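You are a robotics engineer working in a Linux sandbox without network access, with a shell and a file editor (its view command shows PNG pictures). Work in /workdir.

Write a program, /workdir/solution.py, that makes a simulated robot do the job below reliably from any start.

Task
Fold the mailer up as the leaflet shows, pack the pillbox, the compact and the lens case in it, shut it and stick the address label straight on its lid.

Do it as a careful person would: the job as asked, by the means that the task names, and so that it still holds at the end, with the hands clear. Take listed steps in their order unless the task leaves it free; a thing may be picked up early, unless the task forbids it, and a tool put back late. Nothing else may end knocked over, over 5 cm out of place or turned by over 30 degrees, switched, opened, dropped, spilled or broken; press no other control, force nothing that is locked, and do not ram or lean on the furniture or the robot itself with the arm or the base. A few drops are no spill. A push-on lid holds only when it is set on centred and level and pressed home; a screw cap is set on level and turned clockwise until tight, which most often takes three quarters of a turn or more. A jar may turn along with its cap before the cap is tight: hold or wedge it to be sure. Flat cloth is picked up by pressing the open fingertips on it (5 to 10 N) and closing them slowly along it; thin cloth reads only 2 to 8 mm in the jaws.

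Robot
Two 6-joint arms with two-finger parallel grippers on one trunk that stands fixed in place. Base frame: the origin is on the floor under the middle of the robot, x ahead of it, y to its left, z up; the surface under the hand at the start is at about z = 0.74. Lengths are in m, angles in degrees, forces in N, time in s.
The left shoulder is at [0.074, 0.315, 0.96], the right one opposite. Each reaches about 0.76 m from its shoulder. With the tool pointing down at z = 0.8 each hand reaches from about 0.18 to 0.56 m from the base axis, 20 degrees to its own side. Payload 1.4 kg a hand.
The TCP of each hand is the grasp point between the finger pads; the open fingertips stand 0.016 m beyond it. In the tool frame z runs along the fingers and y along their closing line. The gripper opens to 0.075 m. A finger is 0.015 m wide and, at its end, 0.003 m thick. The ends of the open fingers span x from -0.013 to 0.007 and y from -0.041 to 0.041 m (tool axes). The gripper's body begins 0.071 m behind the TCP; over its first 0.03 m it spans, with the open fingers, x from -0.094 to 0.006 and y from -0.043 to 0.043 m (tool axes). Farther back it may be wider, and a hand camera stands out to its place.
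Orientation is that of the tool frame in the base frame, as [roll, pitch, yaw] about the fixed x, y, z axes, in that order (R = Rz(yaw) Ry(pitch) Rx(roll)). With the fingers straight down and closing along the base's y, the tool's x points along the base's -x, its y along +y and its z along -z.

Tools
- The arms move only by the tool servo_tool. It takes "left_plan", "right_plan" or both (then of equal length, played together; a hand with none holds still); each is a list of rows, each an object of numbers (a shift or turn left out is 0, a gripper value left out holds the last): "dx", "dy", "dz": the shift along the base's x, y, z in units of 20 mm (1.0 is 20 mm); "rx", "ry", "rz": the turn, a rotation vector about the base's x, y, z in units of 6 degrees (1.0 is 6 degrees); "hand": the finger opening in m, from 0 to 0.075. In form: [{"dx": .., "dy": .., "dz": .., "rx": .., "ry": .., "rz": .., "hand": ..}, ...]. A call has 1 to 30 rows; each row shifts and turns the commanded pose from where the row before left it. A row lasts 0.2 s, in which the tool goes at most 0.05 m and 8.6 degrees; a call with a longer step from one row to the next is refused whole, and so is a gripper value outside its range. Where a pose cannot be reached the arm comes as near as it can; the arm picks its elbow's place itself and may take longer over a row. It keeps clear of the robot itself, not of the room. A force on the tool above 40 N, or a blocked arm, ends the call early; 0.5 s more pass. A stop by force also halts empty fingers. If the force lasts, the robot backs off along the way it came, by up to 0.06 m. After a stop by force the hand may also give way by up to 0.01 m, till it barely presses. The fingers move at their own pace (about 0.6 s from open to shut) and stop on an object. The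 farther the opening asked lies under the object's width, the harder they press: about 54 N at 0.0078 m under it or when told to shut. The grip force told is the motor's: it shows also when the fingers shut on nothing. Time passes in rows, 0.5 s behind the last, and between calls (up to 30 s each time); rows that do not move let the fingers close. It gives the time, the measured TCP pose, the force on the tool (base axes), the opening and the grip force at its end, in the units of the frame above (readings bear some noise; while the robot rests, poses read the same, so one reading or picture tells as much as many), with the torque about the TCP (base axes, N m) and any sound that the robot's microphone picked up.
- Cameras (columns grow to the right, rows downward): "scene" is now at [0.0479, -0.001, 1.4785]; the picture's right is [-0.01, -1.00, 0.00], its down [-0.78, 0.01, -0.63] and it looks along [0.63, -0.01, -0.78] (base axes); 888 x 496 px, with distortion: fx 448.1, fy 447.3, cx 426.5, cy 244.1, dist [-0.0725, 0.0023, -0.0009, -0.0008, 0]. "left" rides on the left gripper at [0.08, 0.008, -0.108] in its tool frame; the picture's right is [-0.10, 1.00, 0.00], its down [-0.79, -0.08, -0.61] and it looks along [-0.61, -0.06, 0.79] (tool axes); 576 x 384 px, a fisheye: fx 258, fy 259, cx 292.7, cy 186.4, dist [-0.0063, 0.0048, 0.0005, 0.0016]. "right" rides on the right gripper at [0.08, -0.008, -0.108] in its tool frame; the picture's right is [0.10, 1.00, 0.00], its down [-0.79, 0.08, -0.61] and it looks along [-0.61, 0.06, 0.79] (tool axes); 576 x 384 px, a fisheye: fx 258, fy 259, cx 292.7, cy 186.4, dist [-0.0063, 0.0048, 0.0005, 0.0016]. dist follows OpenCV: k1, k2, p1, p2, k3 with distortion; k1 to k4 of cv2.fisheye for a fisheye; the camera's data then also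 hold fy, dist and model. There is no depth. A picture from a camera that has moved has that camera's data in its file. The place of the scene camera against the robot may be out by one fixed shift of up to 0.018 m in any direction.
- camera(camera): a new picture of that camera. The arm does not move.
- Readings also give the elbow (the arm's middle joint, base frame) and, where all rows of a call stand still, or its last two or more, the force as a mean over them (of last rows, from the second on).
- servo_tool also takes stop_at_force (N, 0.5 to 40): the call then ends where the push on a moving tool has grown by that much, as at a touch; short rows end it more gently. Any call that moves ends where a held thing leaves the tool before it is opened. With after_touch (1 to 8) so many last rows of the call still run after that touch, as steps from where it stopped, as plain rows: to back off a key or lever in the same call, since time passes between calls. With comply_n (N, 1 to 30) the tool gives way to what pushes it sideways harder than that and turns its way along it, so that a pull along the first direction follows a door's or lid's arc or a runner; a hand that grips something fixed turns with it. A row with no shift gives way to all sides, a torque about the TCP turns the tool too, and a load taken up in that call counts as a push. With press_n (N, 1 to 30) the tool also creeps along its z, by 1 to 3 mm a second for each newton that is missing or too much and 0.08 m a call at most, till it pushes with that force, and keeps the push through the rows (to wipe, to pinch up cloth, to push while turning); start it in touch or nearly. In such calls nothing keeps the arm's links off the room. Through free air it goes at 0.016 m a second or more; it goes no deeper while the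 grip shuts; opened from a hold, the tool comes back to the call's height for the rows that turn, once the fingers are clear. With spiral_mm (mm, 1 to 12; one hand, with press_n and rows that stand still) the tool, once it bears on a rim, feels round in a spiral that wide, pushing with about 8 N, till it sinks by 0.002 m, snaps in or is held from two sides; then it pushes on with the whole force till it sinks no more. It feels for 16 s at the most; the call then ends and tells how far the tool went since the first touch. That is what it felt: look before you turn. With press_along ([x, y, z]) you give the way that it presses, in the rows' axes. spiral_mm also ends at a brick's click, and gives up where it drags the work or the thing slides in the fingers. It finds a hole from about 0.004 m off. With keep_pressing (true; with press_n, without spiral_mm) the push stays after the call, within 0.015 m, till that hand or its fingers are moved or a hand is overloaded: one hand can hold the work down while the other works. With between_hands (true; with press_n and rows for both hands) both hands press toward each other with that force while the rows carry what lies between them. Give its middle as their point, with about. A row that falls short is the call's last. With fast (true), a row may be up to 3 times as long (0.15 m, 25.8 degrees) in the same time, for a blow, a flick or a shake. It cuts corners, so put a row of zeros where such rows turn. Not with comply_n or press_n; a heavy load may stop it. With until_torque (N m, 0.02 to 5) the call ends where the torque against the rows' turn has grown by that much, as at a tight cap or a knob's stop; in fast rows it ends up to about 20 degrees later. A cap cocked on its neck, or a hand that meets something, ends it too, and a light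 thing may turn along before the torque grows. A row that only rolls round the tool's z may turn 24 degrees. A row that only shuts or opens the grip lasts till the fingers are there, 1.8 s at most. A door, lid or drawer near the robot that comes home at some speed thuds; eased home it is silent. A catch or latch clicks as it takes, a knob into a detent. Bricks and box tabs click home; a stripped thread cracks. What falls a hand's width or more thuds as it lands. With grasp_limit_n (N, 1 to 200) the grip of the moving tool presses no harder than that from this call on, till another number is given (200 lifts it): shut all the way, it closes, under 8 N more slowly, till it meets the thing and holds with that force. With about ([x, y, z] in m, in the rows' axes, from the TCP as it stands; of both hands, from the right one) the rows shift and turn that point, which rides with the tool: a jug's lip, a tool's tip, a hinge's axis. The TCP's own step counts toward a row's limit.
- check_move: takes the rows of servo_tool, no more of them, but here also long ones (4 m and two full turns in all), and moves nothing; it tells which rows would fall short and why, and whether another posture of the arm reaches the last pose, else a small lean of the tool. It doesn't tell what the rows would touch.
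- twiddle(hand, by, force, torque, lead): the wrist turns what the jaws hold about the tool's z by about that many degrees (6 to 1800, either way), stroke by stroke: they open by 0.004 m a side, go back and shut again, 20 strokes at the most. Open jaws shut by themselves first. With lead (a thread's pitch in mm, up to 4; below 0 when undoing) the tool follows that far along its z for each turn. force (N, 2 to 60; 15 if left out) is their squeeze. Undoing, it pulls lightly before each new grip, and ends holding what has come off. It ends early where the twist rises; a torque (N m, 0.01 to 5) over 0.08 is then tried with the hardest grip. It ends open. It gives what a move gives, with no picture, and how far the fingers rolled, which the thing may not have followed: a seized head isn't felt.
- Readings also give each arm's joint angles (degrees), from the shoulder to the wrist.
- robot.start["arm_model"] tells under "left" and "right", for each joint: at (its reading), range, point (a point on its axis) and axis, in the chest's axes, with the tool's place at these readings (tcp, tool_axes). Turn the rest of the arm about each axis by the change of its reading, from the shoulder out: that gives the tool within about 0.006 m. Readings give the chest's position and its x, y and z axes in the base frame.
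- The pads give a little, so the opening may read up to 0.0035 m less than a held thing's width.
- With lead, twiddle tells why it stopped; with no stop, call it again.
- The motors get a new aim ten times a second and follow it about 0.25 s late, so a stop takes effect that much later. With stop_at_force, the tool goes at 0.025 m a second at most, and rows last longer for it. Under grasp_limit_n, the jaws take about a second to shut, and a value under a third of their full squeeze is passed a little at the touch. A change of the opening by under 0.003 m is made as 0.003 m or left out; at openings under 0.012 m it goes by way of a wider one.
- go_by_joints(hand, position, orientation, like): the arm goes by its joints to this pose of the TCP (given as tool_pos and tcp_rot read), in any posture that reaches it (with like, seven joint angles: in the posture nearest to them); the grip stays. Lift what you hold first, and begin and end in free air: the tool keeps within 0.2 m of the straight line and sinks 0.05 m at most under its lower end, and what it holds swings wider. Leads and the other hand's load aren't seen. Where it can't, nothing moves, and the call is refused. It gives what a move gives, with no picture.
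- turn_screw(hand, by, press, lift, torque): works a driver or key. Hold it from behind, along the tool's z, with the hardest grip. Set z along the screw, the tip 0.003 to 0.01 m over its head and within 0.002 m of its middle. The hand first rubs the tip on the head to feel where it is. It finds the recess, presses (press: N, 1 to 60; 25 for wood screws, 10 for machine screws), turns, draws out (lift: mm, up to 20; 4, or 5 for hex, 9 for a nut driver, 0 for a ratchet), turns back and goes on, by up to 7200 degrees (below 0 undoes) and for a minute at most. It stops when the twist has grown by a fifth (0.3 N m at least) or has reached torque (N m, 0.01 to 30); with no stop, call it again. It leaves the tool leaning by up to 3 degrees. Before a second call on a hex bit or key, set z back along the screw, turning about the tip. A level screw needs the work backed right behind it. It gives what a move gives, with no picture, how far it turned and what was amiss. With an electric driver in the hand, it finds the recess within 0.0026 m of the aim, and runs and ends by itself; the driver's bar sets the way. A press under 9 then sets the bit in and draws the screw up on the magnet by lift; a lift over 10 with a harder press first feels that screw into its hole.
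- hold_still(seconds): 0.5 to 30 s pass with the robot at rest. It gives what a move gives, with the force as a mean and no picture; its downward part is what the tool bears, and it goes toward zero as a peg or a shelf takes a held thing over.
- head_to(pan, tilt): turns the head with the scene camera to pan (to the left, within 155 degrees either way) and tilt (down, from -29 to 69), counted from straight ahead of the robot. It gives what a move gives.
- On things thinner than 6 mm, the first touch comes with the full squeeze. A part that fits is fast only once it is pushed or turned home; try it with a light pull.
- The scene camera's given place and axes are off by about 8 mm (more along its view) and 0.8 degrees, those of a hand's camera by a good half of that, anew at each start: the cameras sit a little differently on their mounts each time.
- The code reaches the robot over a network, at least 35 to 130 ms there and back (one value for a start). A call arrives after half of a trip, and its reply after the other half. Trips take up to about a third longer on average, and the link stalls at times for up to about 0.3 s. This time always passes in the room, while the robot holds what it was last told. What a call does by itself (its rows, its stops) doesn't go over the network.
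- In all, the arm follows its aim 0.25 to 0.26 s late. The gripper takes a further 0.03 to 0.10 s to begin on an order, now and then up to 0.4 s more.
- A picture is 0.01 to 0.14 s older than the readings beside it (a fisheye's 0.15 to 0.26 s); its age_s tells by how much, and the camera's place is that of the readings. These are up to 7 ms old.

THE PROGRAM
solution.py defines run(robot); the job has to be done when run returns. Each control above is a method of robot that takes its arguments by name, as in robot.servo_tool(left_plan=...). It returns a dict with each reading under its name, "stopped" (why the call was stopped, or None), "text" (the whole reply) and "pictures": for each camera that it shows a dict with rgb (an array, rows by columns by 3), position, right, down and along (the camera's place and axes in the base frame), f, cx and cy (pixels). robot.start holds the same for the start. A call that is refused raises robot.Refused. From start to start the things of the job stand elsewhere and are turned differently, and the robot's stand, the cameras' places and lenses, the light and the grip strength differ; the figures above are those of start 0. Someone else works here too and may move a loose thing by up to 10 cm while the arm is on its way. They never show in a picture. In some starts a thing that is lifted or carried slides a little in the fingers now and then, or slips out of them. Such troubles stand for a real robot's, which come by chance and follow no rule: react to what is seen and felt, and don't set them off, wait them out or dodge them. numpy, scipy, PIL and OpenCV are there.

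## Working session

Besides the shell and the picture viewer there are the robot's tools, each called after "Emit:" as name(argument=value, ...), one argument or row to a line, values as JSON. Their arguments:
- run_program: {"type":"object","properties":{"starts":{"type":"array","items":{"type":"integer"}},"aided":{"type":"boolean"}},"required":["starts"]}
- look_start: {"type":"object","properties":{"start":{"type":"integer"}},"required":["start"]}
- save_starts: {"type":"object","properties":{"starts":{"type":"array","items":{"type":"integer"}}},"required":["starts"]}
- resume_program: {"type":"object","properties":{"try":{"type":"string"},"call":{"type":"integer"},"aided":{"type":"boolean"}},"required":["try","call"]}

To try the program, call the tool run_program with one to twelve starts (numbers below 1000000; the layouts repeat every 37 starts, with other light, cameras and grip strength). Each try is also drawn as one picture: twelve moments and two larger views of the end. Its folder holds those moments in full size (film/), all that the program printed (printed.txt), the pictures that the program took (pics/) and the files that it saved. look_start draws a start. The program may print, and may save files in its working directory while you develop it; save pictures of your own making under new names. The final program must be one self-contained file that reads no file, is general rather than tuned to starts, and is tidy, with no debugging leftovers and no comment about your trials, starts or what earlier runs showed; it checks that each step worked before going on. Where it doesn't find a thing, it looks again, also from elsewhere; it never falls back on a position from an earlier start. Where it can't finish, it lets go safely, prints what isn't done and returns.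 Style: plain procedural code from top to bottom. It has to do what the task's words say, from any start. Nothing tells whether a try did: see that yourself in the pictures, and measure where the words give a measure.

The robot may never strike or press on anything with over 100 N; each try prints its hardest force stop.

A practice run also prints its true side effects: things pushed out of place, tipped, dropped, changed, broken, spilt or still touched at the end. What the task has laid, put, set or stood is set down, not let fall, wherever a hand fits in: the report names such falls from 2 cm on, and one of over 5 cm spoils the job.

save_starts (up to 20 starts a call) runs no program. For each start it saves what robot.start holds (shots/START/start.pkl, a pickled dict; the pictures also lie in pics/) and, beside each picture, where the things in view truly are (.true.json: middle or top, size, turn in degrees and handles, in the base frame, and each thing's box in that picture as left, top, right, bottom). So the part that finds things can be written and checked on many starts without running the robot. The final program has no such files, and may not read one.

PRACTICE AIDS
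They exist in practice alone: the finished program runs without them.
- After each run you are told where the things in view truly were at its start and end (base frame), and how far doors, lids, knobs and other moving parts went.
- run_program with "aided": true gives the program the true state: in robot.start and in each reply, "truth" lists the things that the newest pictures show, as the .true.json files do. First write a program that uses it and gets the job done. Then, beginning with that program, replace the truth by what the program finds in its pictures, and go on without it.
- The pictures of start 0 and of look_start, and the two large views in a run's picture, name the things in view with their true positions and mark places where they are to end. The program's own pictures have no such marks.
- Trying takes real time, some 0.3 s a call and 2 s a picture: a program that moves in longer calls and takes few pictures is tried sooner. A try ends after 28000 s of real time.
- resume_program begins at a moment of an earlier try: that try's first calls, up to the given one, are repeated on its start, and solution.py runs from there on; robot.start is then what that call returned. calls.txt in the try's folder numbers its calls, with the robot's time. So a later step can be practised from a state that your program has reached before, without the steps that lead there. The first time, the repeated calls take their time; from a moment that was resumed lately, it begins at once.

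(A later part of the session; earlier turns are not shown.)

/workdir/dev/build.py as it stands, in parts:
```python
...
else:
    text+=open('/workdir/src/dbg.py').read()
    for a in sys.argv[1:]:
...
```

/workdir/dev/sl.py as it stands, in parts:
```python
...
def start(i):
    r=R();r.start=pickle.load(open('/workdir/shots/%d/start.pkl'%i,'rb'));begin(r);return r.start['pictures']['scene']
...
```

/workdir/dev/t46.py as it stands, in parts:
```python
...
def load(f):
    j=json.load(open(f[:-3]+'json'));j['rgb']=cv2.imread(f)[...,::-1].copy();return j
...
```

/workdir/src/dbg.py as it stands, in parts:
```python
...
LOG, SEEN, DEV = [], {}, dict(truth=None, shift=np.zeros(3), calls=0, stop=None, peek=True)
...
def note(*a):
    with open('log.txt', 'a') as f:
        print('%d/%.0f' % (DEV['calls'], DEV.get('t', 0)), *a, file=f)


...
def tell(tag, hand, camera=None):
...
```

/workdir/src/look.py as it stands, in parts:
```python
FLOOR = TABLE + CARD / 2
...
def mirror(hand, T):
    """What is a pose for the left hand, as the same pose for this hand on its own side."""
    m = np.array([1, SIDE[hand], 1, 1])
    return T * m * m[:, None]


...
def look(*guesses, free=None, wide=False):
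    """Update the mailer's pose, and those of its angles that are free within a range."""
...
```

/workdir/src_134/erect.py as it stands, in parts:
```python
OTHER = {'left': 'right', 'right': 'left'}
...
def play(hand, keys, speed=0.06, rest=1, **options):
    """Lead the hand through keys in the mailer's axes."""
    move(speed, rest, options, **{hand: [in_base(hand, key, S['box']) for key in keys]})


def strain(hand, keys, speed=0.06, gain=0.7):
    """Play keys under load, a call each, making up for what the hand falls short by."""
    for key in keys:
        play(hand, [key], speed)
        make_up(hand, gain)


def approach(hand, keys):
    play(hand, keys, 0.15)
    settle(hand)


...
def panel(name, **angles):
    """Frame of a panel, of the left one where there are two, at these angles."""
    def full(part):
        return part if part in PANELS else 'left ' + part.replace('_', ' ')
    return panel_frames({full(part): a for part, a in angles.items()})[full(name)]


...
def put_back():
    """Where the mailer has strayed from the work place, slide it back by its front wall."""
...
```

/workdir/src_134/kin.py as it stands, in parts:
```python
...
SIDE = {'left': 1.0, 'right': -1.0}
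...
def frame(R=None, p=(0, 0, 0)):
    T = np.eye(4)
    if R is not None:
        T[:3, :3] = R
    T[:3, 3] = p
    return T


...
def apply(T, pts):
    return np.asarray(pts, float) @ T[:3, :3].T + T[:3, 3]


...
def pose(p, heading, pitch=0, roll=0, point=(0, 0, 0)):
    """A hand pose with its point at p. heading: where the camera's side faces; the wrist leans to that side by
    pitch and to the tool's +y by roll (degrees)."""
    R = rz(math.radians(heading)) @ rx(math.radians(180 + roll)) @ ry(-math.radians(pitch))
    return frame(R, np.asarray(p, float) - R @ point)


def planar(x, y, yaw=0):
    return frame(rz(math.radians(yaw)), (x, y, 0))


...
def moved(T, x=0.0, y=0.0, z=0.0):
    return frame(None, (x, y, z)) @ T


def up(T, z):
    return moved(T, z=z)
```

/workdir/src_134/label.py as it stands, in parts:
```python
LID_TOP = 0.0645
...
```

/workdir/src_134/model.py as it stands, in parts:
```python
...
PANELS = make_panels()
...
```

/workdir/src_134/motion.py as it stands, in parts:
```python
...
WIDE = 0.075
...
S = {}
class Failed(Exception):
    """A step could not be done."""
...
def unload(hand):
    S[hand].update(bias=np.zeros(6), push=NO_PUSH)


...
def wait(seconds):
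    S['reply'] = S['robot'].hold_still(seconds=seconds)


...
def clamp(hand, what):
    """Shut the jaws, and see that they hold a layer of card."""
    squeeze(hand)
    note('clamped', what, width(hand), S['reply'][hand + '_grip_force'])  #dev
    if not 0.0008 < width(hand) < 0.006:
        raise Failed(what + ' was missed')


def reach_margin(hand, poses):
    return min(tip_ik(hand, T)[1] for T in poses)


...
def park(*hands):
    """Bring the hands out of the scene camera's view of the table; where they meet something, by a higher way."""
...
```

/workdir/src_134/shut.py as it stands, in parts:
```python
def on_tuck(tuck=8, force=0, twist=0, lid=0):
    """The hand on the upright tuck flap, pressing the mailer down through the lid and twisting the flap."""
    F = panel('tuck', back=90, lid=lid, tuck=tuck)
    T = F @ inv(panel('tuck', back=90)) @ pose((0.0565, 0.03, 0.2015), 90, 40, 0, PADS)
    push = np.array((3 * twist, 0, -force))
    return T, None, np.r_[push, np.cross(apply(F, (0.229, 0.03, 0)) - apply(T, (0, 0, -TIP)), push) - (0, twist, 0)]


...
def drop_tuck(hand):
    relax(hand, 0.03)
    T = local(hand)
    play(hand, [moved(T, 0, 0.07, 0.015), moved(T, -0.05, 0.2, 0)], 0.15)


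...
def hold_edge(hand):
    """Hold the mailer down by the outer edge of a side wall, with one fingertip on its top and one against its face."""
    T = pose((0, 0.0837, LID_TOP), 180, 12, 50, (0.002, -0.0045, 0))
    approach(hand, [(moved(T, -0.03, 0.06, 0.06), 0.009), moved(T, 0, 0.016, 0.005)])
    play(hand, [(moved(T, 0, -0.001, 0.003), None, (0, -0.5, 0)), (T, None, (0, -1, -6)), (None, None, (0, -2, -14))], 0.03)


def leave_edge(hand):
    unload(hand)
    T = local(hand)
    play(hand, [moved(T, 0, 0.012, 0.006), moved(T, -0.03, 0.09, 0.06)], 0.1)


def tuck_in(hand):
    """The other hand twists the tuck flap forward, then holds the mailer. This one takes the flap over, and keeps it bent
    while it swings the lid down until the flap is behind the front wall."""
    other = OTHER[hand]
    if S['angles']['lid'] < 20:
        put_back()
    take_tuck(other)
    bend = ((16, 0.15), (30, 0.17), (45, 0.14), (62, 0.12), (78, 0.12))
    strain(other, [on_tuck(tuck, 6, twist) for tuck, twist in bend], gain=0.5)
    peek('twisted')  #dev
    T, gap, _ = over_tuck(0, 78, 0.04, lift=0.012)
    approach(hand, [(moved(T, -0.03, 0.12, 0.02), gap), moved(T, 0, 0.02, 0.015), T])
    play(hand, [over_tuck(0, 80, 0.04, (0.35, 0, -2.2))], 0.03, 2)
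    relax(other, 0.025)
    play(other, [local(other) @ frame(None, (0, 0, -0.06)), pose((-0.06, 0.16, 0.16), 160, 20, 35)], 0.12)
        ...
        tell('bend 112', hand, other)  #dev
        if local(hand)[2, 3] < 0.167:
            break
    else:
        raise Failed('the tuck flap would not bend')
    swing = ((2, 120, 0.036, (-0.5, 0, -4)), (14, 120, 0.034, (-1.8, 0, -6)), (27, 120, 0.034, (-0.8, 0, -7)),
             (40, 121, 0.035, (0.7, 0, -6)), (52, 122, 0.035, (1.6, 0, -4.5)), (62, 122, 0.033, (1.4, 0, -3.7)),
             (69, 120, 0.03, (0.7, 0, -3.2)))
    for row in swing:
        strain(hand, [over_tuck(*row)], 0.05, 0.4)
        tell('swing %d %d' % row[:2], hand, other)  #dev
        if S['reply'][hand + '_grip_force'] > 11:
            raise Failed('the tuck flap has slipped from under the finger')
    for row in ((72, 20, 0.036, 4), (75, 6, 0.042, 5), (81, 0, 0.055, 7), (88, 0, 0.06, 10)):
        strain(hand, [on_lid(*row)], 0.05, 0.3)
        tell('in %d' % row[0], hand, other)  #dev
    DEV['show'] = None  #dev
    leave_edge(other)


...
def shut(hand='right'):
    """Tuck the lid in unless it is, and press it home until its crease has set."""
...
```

```bash
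cd /workdir && python3 - <<'E'
s=open('src/shut.py').read()
s=s.replace('''def tuck_in(hand):
''','''def round_tuck(lid, aside=0.0):
    """The hand far down over the tuck flap of a slanting lid, and leaning with it as far as it well can."""
    T = on_tuck(np.clip(lid + 8, 0, 45) - lid, lid=lid)[0]
    return T @ frame(None, (0, aside, 0.015))


def reopen():
    """Take a lid that hangs half way down by its flap, and bend it back so far that it springs to upright."""
    lid = S['angles']['lid']
    T = round_tuck(lid, -0.04 * math.sin(math.radians(max(lid - 30, 7))))
    way_in = [moved(T, -0.01, 0.15, 0.02), moved(T, 0, 0.07, 0.005), T]
    back = [round_tuck(a) for a in np.linspace(lid, -28, 8)]
    hand = max(SIDE, key=lambda hand: reach_margin(hand, [S['box'] @ mirror(hand, P) for P in way_in + back]))
    hold_edge(OTHER[hand])
    approach(hand, [(P, WIDE) for P in way_in[:2]])
    DEV['show'] = ['lid', 'tuck', 'left wing']  #dev
    play(hand, [T])  #dev
    tell('round', hand, hand)  #dev
    play(hand, [T, (back[0], 0.012)], 0.04, 2)
    clamp(hand, 'the tuck flap')
    tell('has flap', hand, 'scene')  #dev
    strain(hand, back, gain=0.3)
    wait(8)
    tell('bent back', hand, 'scene')  #dev
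    DEV['show'] = None  #dev
    unload(hand)
    play(hand, [round_tuck(-14), round_tuck(0)])
    drop_tuck(hand)
    leave_edge(OTHER[hand])
    park('left', 'right')
    look({'lid': 0, 'tuck': 5}, {'lid': lid}, free={'lid': (-25, 70), 'tuck': (-20, 50)})
    if S['angles']['lid'] > 12:
        raise Failed('the lid does not stay up')


def tuck_in(hand):
''')
s=s.replace('''    if S['angles']['lid'] < 20:
        put_back()
''','''    if S['angles']['lid'] > 12:
        reopen()
    put_back()
''')
s=s.replace('''    for row in swing:
''','''    swing, sab = sabotage(swing)  #dev
    for row in swing:
''')
s=s.replace('''        if S['reply'][hand + '_grip_force'] > 11:
''','''        if sab == 3: continue  #dev
        if S['reply'][hand + '_grip_force'] > 11:
''')
open('src/shut.py','w').write(s)
s=open('src/dbg.py').read()
s+='''

def sabotage(swing):
    mode = DEV.pop('sab', {}).get(round(S['robot'].start['left_tool_pos'][0], 3), 0)
    note('sabotage', mode)
    if mode in (1, 3):
        swing = [(l, t, a + 0.035 * (l >= 40), p) for l, t, a, p in swing]
    if mode == 2:
        swing = [(l, t - 35 * (l >= 52), a - 0.015 * (l >= 52), np.multiply(p, 1 - 0.6 * (l >= 52))) for l, t, a, p in swing]
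    return swing, mode
'''
open('src/dbg.py','w').write(s)
E
cat > /tmp/v.py <<'E'
exec(open('/workdir/dev/sl.py').read())
for lid in (56,30,0,-28):
    T=round_tuck(lid,-0.04*math.sin(math.radians(max(lid-30,7))))
    F=panel('lid',back=90,lid=lid)
    print(lid,'crease',apply(F,(0.229,0,0))*1000,'tips',apply(T,[(0,-.0375,0),(0,.0375,0)]).ravel()*1000,'centre',round_tuck(lid)[:3,3]*1000,'ends',[apply(panel('tuck',back=90,lid=lid,tuck=t),(0.287,0,0))*1000 for t in (-15,45)])
for box in ((0.461,-0.051,10),(0.42,-0.05,0),(0.42,0,0),(0.42,0.06,0),(0.46,0,10),(0.46,0.06,10),(0.46,-0.07,-10),(0.46,0,0),(0.4,0,0)):
  B=up(planar(*box),FLOOR)
  lid=58
  T=round_tuck(lid,-0.018)
  Ps=[moved(T, -0.01, 0.15, 0.02), moved(T, 0, 0.07, 0.005), T]+[round_tuck(a) for a in np.linspace(lid,-28,8)]
  H=pose((0, 0.0837, LID_TOP), 180, 12, 50, (0.002, -0.0045, 0))
  for hand in SIDE:
    print(box,hand[0],' '.join('%5.2f'%reach_margin(hand,[B@mirror(hand,P)]) for P in Ps),'| edge %.2f'%reach_margin(hand,[B@mirror(hand,P) for P in (H,moved(H,-0.03,0.06,0.06))]))
print({n:pickle.load(open('/workdir/shots/%d/start.pkl'%n,'rb'))['left_tool_pos'][0] for n in sorted(int(d) for d in os.listdir('shots')) if n<12 or 36<n<49})
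print(PANELS['tuck'],PANELS['left wing'])
E
python3 /tmp/v.py; grep -h "look.*rw=\|look.*lw=" runs/13[0-2]*/log.txt runs/12*/log.txt | sed -E 's/.*(lid=[-0-9]+\([-0-9]*\)).*/\1/' | sort | uniq -c | sort -k1 -n -r | tr '\n' ' '
```

```text
56 crease [-34.3   0.  124.2] tips [-86.5  18.8  98.6 -33.5  18.8 151.6] centre [-47.6  18.8 137.5] ends [array([-72.3,   0. , 168. ]), array([-91.2,   0. , 113.2])]
30 crease [  1.8   0.  157.8] tips [-43.2  18.8 146.6  15.9  18.8 192.7] centre [ -9.8  18.8 172.6] ends [array([-13.3,   0. , 213.9]), array([-54.3,   0. , 172.8])]
0 crease [ 56.5   0.  172.5] tips [ 11.9  18.8 185.2  86.2  18.8 195.7] centre [ 53.9  18.8 191.1] ends [array([ 71.5,   0. , 228.5]), array([ 15.5,   0. , 213.5])]
-28 crease [107.9   0.  159.7] tips [ 65.5  18.8 178.5 140.5  18.8 178.5] centre [107.9  18.8 178.5] ends [array([147.5,   0. , 202.1]), array([ 90.9,   0. , 215.1])]
(0.461, -0.051, 10) l  0.29  0.53  0.79  0.83  0.89  1.00  1.23  1.01  0.54  0.04 -0.44 | edge 0.83
(0.461, -0.051, 10) r  0.15  0.47  0.47  0.54  0.63  0.69  0.70  0.69  0.20 -0.84 -1.27 | edge 0.60
(0.42, -0.05, 0) l  0.23  0.39  0.60  0.65  0.72  0.84  1.12  1.05  0.64  0.20 -0.31 | edge 0.76
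(0.42, -0.05, 0) r  0.20  0.20  0.31  0.37  0.45  0.59  0.91  0.94  0.62  0.41  0.33 | edge 0.66
(0.42, 0, 0) l  0.18  0.28  0.44  0.50  0.57  0.70  1.01  1.04  0.65  0.43  0.21 | edge 0.70
(0.42, 0, 0) r  0.18  0.28  0.44  0.50  0.57  0.70  1.01  1.04  0.65  0.43  0.21 | edge 0.70
(0.42, 0.06, 0) l  0.21  0.19  0.29  0.35  0.43  0.58  0.90  0.91  0.60  0.40  0.33 | edge 0.65
(0.42, 0.06, 0) r  0.24  0.42  0.64  0.68  0.75  0.87  1.13  1.04  0.60  0.12 -0.40 | edge 0.77
(0.46, 0, 10) l  0.20  0.39  0.61  0.66  0.72  0.84  1.12  1.08  0.71  0.36  0.08 | edge 0.78
(0.46, 0, 10) r  0.39  0.50  0.56  0.62  0.71  0.79  0.81  0.79 -0.04 -1.10 -1.53 | edge 0.65
(0.46, 0.06, 10) l  0.16  0.27  0.44  0.49  0.56  0.69  0.99  1.06  0.68  0.46  0.30 | edge 0.70
(0.46, 0.06, 10) r  0.52  0.59  0.71  0.78  0.86  0.88  0.92  0.72 -0.63 -1.58 -2.02 | edge 0.69
(0.46, -0.07, -10) l  0.53  0.61  0.74  0.80  0.89  0.90  0.93  0.68 -0.72 -1.68 -2.12 | edge 0.69
(0.46, -0.07, -10) r  0.16  0.25  0.42  0.47  0.54  0.67  0.98  1.05  0.67  0.46  0.32 | edge 0.69
(0.46, 0, 0) l  0.31  0.41  0.56  0.62  0.69  0.83  0.99  0.96  0.46 -0.41 -0.80 | edge 0.70
(0.46, 0, 0) r  0.31  0.41  0.56  0.62  0.69  0.83  0.99  0.96  0.46 -0.41 -0.80 | edge 0.70
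(0.4, 0, 0) l  0.12  0.22  0.39  0.44  0.51  0.64  0.94  1.07  0.71  0.52  0.46 | edge 0.70
(0.4, 0, 0) r  0.12  0.22  0.39  0.44  0.51  0.64  0.94  1.07  0.71  0.52  0.46 | edge 0.70
{0: 0.2092, 1: 0.3147, 2: 0.2649, 3: 0.2131, 4: 0.2831, 5: 0.2392, 6: 0.2213, 7: 0.2945, 8: 0.2189, 9: 0.3196, 10: 0.2601, 11: 0.234}
('lid', (0.229, 0), (1, 0), [(0.229, 0.074), (0.268, 0.074), (0.278, 0.07132050807568877), (0.28532050807568876, 0.064), (0.28800000000000003, 0.054), (0.28800000000000003, -0.054), (0.28532050807568876, -0.064), (0.278, -0.07132050807568877), (0.268, -0.074), (0.229, -0.074)]) ('lid', (0, 0.077), (0, 1.0), [(0.122, 0.077), (0.128, 0.097), (0.143, 0.1145), (0.171, 0.133), (0.205, 0.133), (0.223, 0.077)])
      4 lid=3()       4 lid=2()       3 lid=2(1)       2 lid=0(1)       1 lid=2(2) 
```

```bash
cd /workdir && sed -i 's/np.clip(lid + 8, 0, 45)/np.clip(lid + 8, 20, 45)/' src/shut.py && python3 /tmp/v.py | head -22
```

```text
56 crease [-34.3   0.  124.2] tips [-86.5  18.8  98.6 -33.5  18.8 151.6] centre [-47.6  18.8 137.5] ends [array([-72.3,   0. , 168. ]), array([-91.2,   0. , 113.2])]
30 crease [  1.8   0.  157.8] tips [-43.2  18.8 146.6  15.9  18.8 192.7] centre [ -9.8  18.8 172.6] ends [array([-13.3,   0. , 213.9]), array([-54.3,   0. , 172.8])]
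0 crease [ 56.5   0.  172.5] tips [ 10.3  18.8 175.7  80.7  18.8 201.3] centre [ 50.1  18.8 190.2] ends [array([ 71.5,   0. , 228.5]), array([ 15.5,   0. , 213.5])]
-28 crease [107.9   0.  159.7] tips [ 61.7  18.8 162.9 132.1  18.8 188.5] centre [101.5  18.8 177.3] ends [array([147.5,   0. , 202.1]), array([ 90.9,   0. , 215.1])]
(0.461, -0.051, 10) l  0.29  0.53  0.79  0.83  0.89  1.00  1.23  1.08  0.97  0.87  0.77 | edge 0.83
(0.461, -0.051, 10) r  0.15  0.47  0.47  0.54  0.63  0.69  0.70  0.69  0.68  0.67  0.64 | edge 0.60
(0.42, -0.05, 0) l  0.23  0.39  0.60  0.65  0.72  0.84  1.12  1.12  1.07  0.97  0.87 | edge 0.76
(0.42, -0.05, 0) r  0.20  0.20  0.31  0.37  0.45  0.59  0.91  0.94  0.91  0.89  0.87 | edge 0.66
(0.42, 0, 0) l  0.18  0.28  0.44  0.50  0.57  0.70  1.01  1.04  1.02  0.99  0.97 | edge 0.70
(0.42, 0, 0) r  0.18  0.28  0.44  0.50  0.57  0.70  1.01  1.04  1.02  0.99  0.97 | edge 0.70
(0.42, 0.06, 0) l  0.21  0.19  0.29  0.35  0.43  0.58  0.90  0.91  0.89  0.87  0.85 | edge 0.65
(0.42, 0.06, 0) r  0.24  0.42  0.64  0.68  0.75  0.87  1.13  1.12  1.05  0.94  0.83 | edge 0.77
(0.46, 0, 10) l  0.20  0.39  0.61  0.66  0.72  0.84  1.12  1.15  1.10  1.02  0.93 | edge 0.78
(0.46, 0, 10) r  0.39  0.50  0.56  0.62  0.71  0.79  0.81  0.81  0.79  0.68  0.51 | edge 0.65
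(0.46, 0.06, 10) l  0.16  0.27  0.44  0.49  0.56  0.69  0.99  1.06  1.04  1.01  0.99 | edge 0.70
(0.46, 0.06, 10) r  0.52  0.59  0.71  0.78  0.86  0.88  0.92  0.83  0.65  0.45  0.21 | edge 0.69
(0.46, -0.07, -10) l  0.53  0.61  0.74  0.80  0.89  0.90  0.93  0.79  0.61  0.40  0.13 | edge 0.69
(0.46, -0.07, -10) r  0.16  0.25  0.42  0.47  0.54  0.67  0.98  1.04  1.02  0.99  0.97 | edge 0.69
(0.46, 0, 0) l  0.31  0.41  0.56  0.62  0.69  0.83  0.99  1.00  0.98  0.87  0.75 | edge 0.70
(0.46, 0, 0) r  0.31  0.41  0.56  0.62  0.69  0.83  0.99  1.00  0.98  0.87  0.75 | edge 0.70
(0.4, 0, 0) l  0.12  0.22  0.39  0.44  0.51  0.64  0.94  1.07  1.04  1.01  0.99 | edge 0.70
(0.4, 0, 0) r  0.12  0.22  0.39  0.44  0.51  0.64  0.94  1.07  1.04  1.01  0.99 | edge 0.70
```

```bash
cd /workdir && sed -i "s/if S\['angles'\]\['lid'\] > 12:/if S['angles']['lid'] > 15:/" src/shut.py && grep -n "> 15" src/shut.py && python3 dev/build.py "DEV['stop']='sticking the label on'" "DEV['sab']={0.209:1,0.315:2,0.265:3,0.213:2,0.239:3,0.221:2,0.219:1,0.32:3}"
```

```text
130:    if S['angles']['lid'] > 15:
138:    if S['angles']['lid'] > 15:
2430 lines
```

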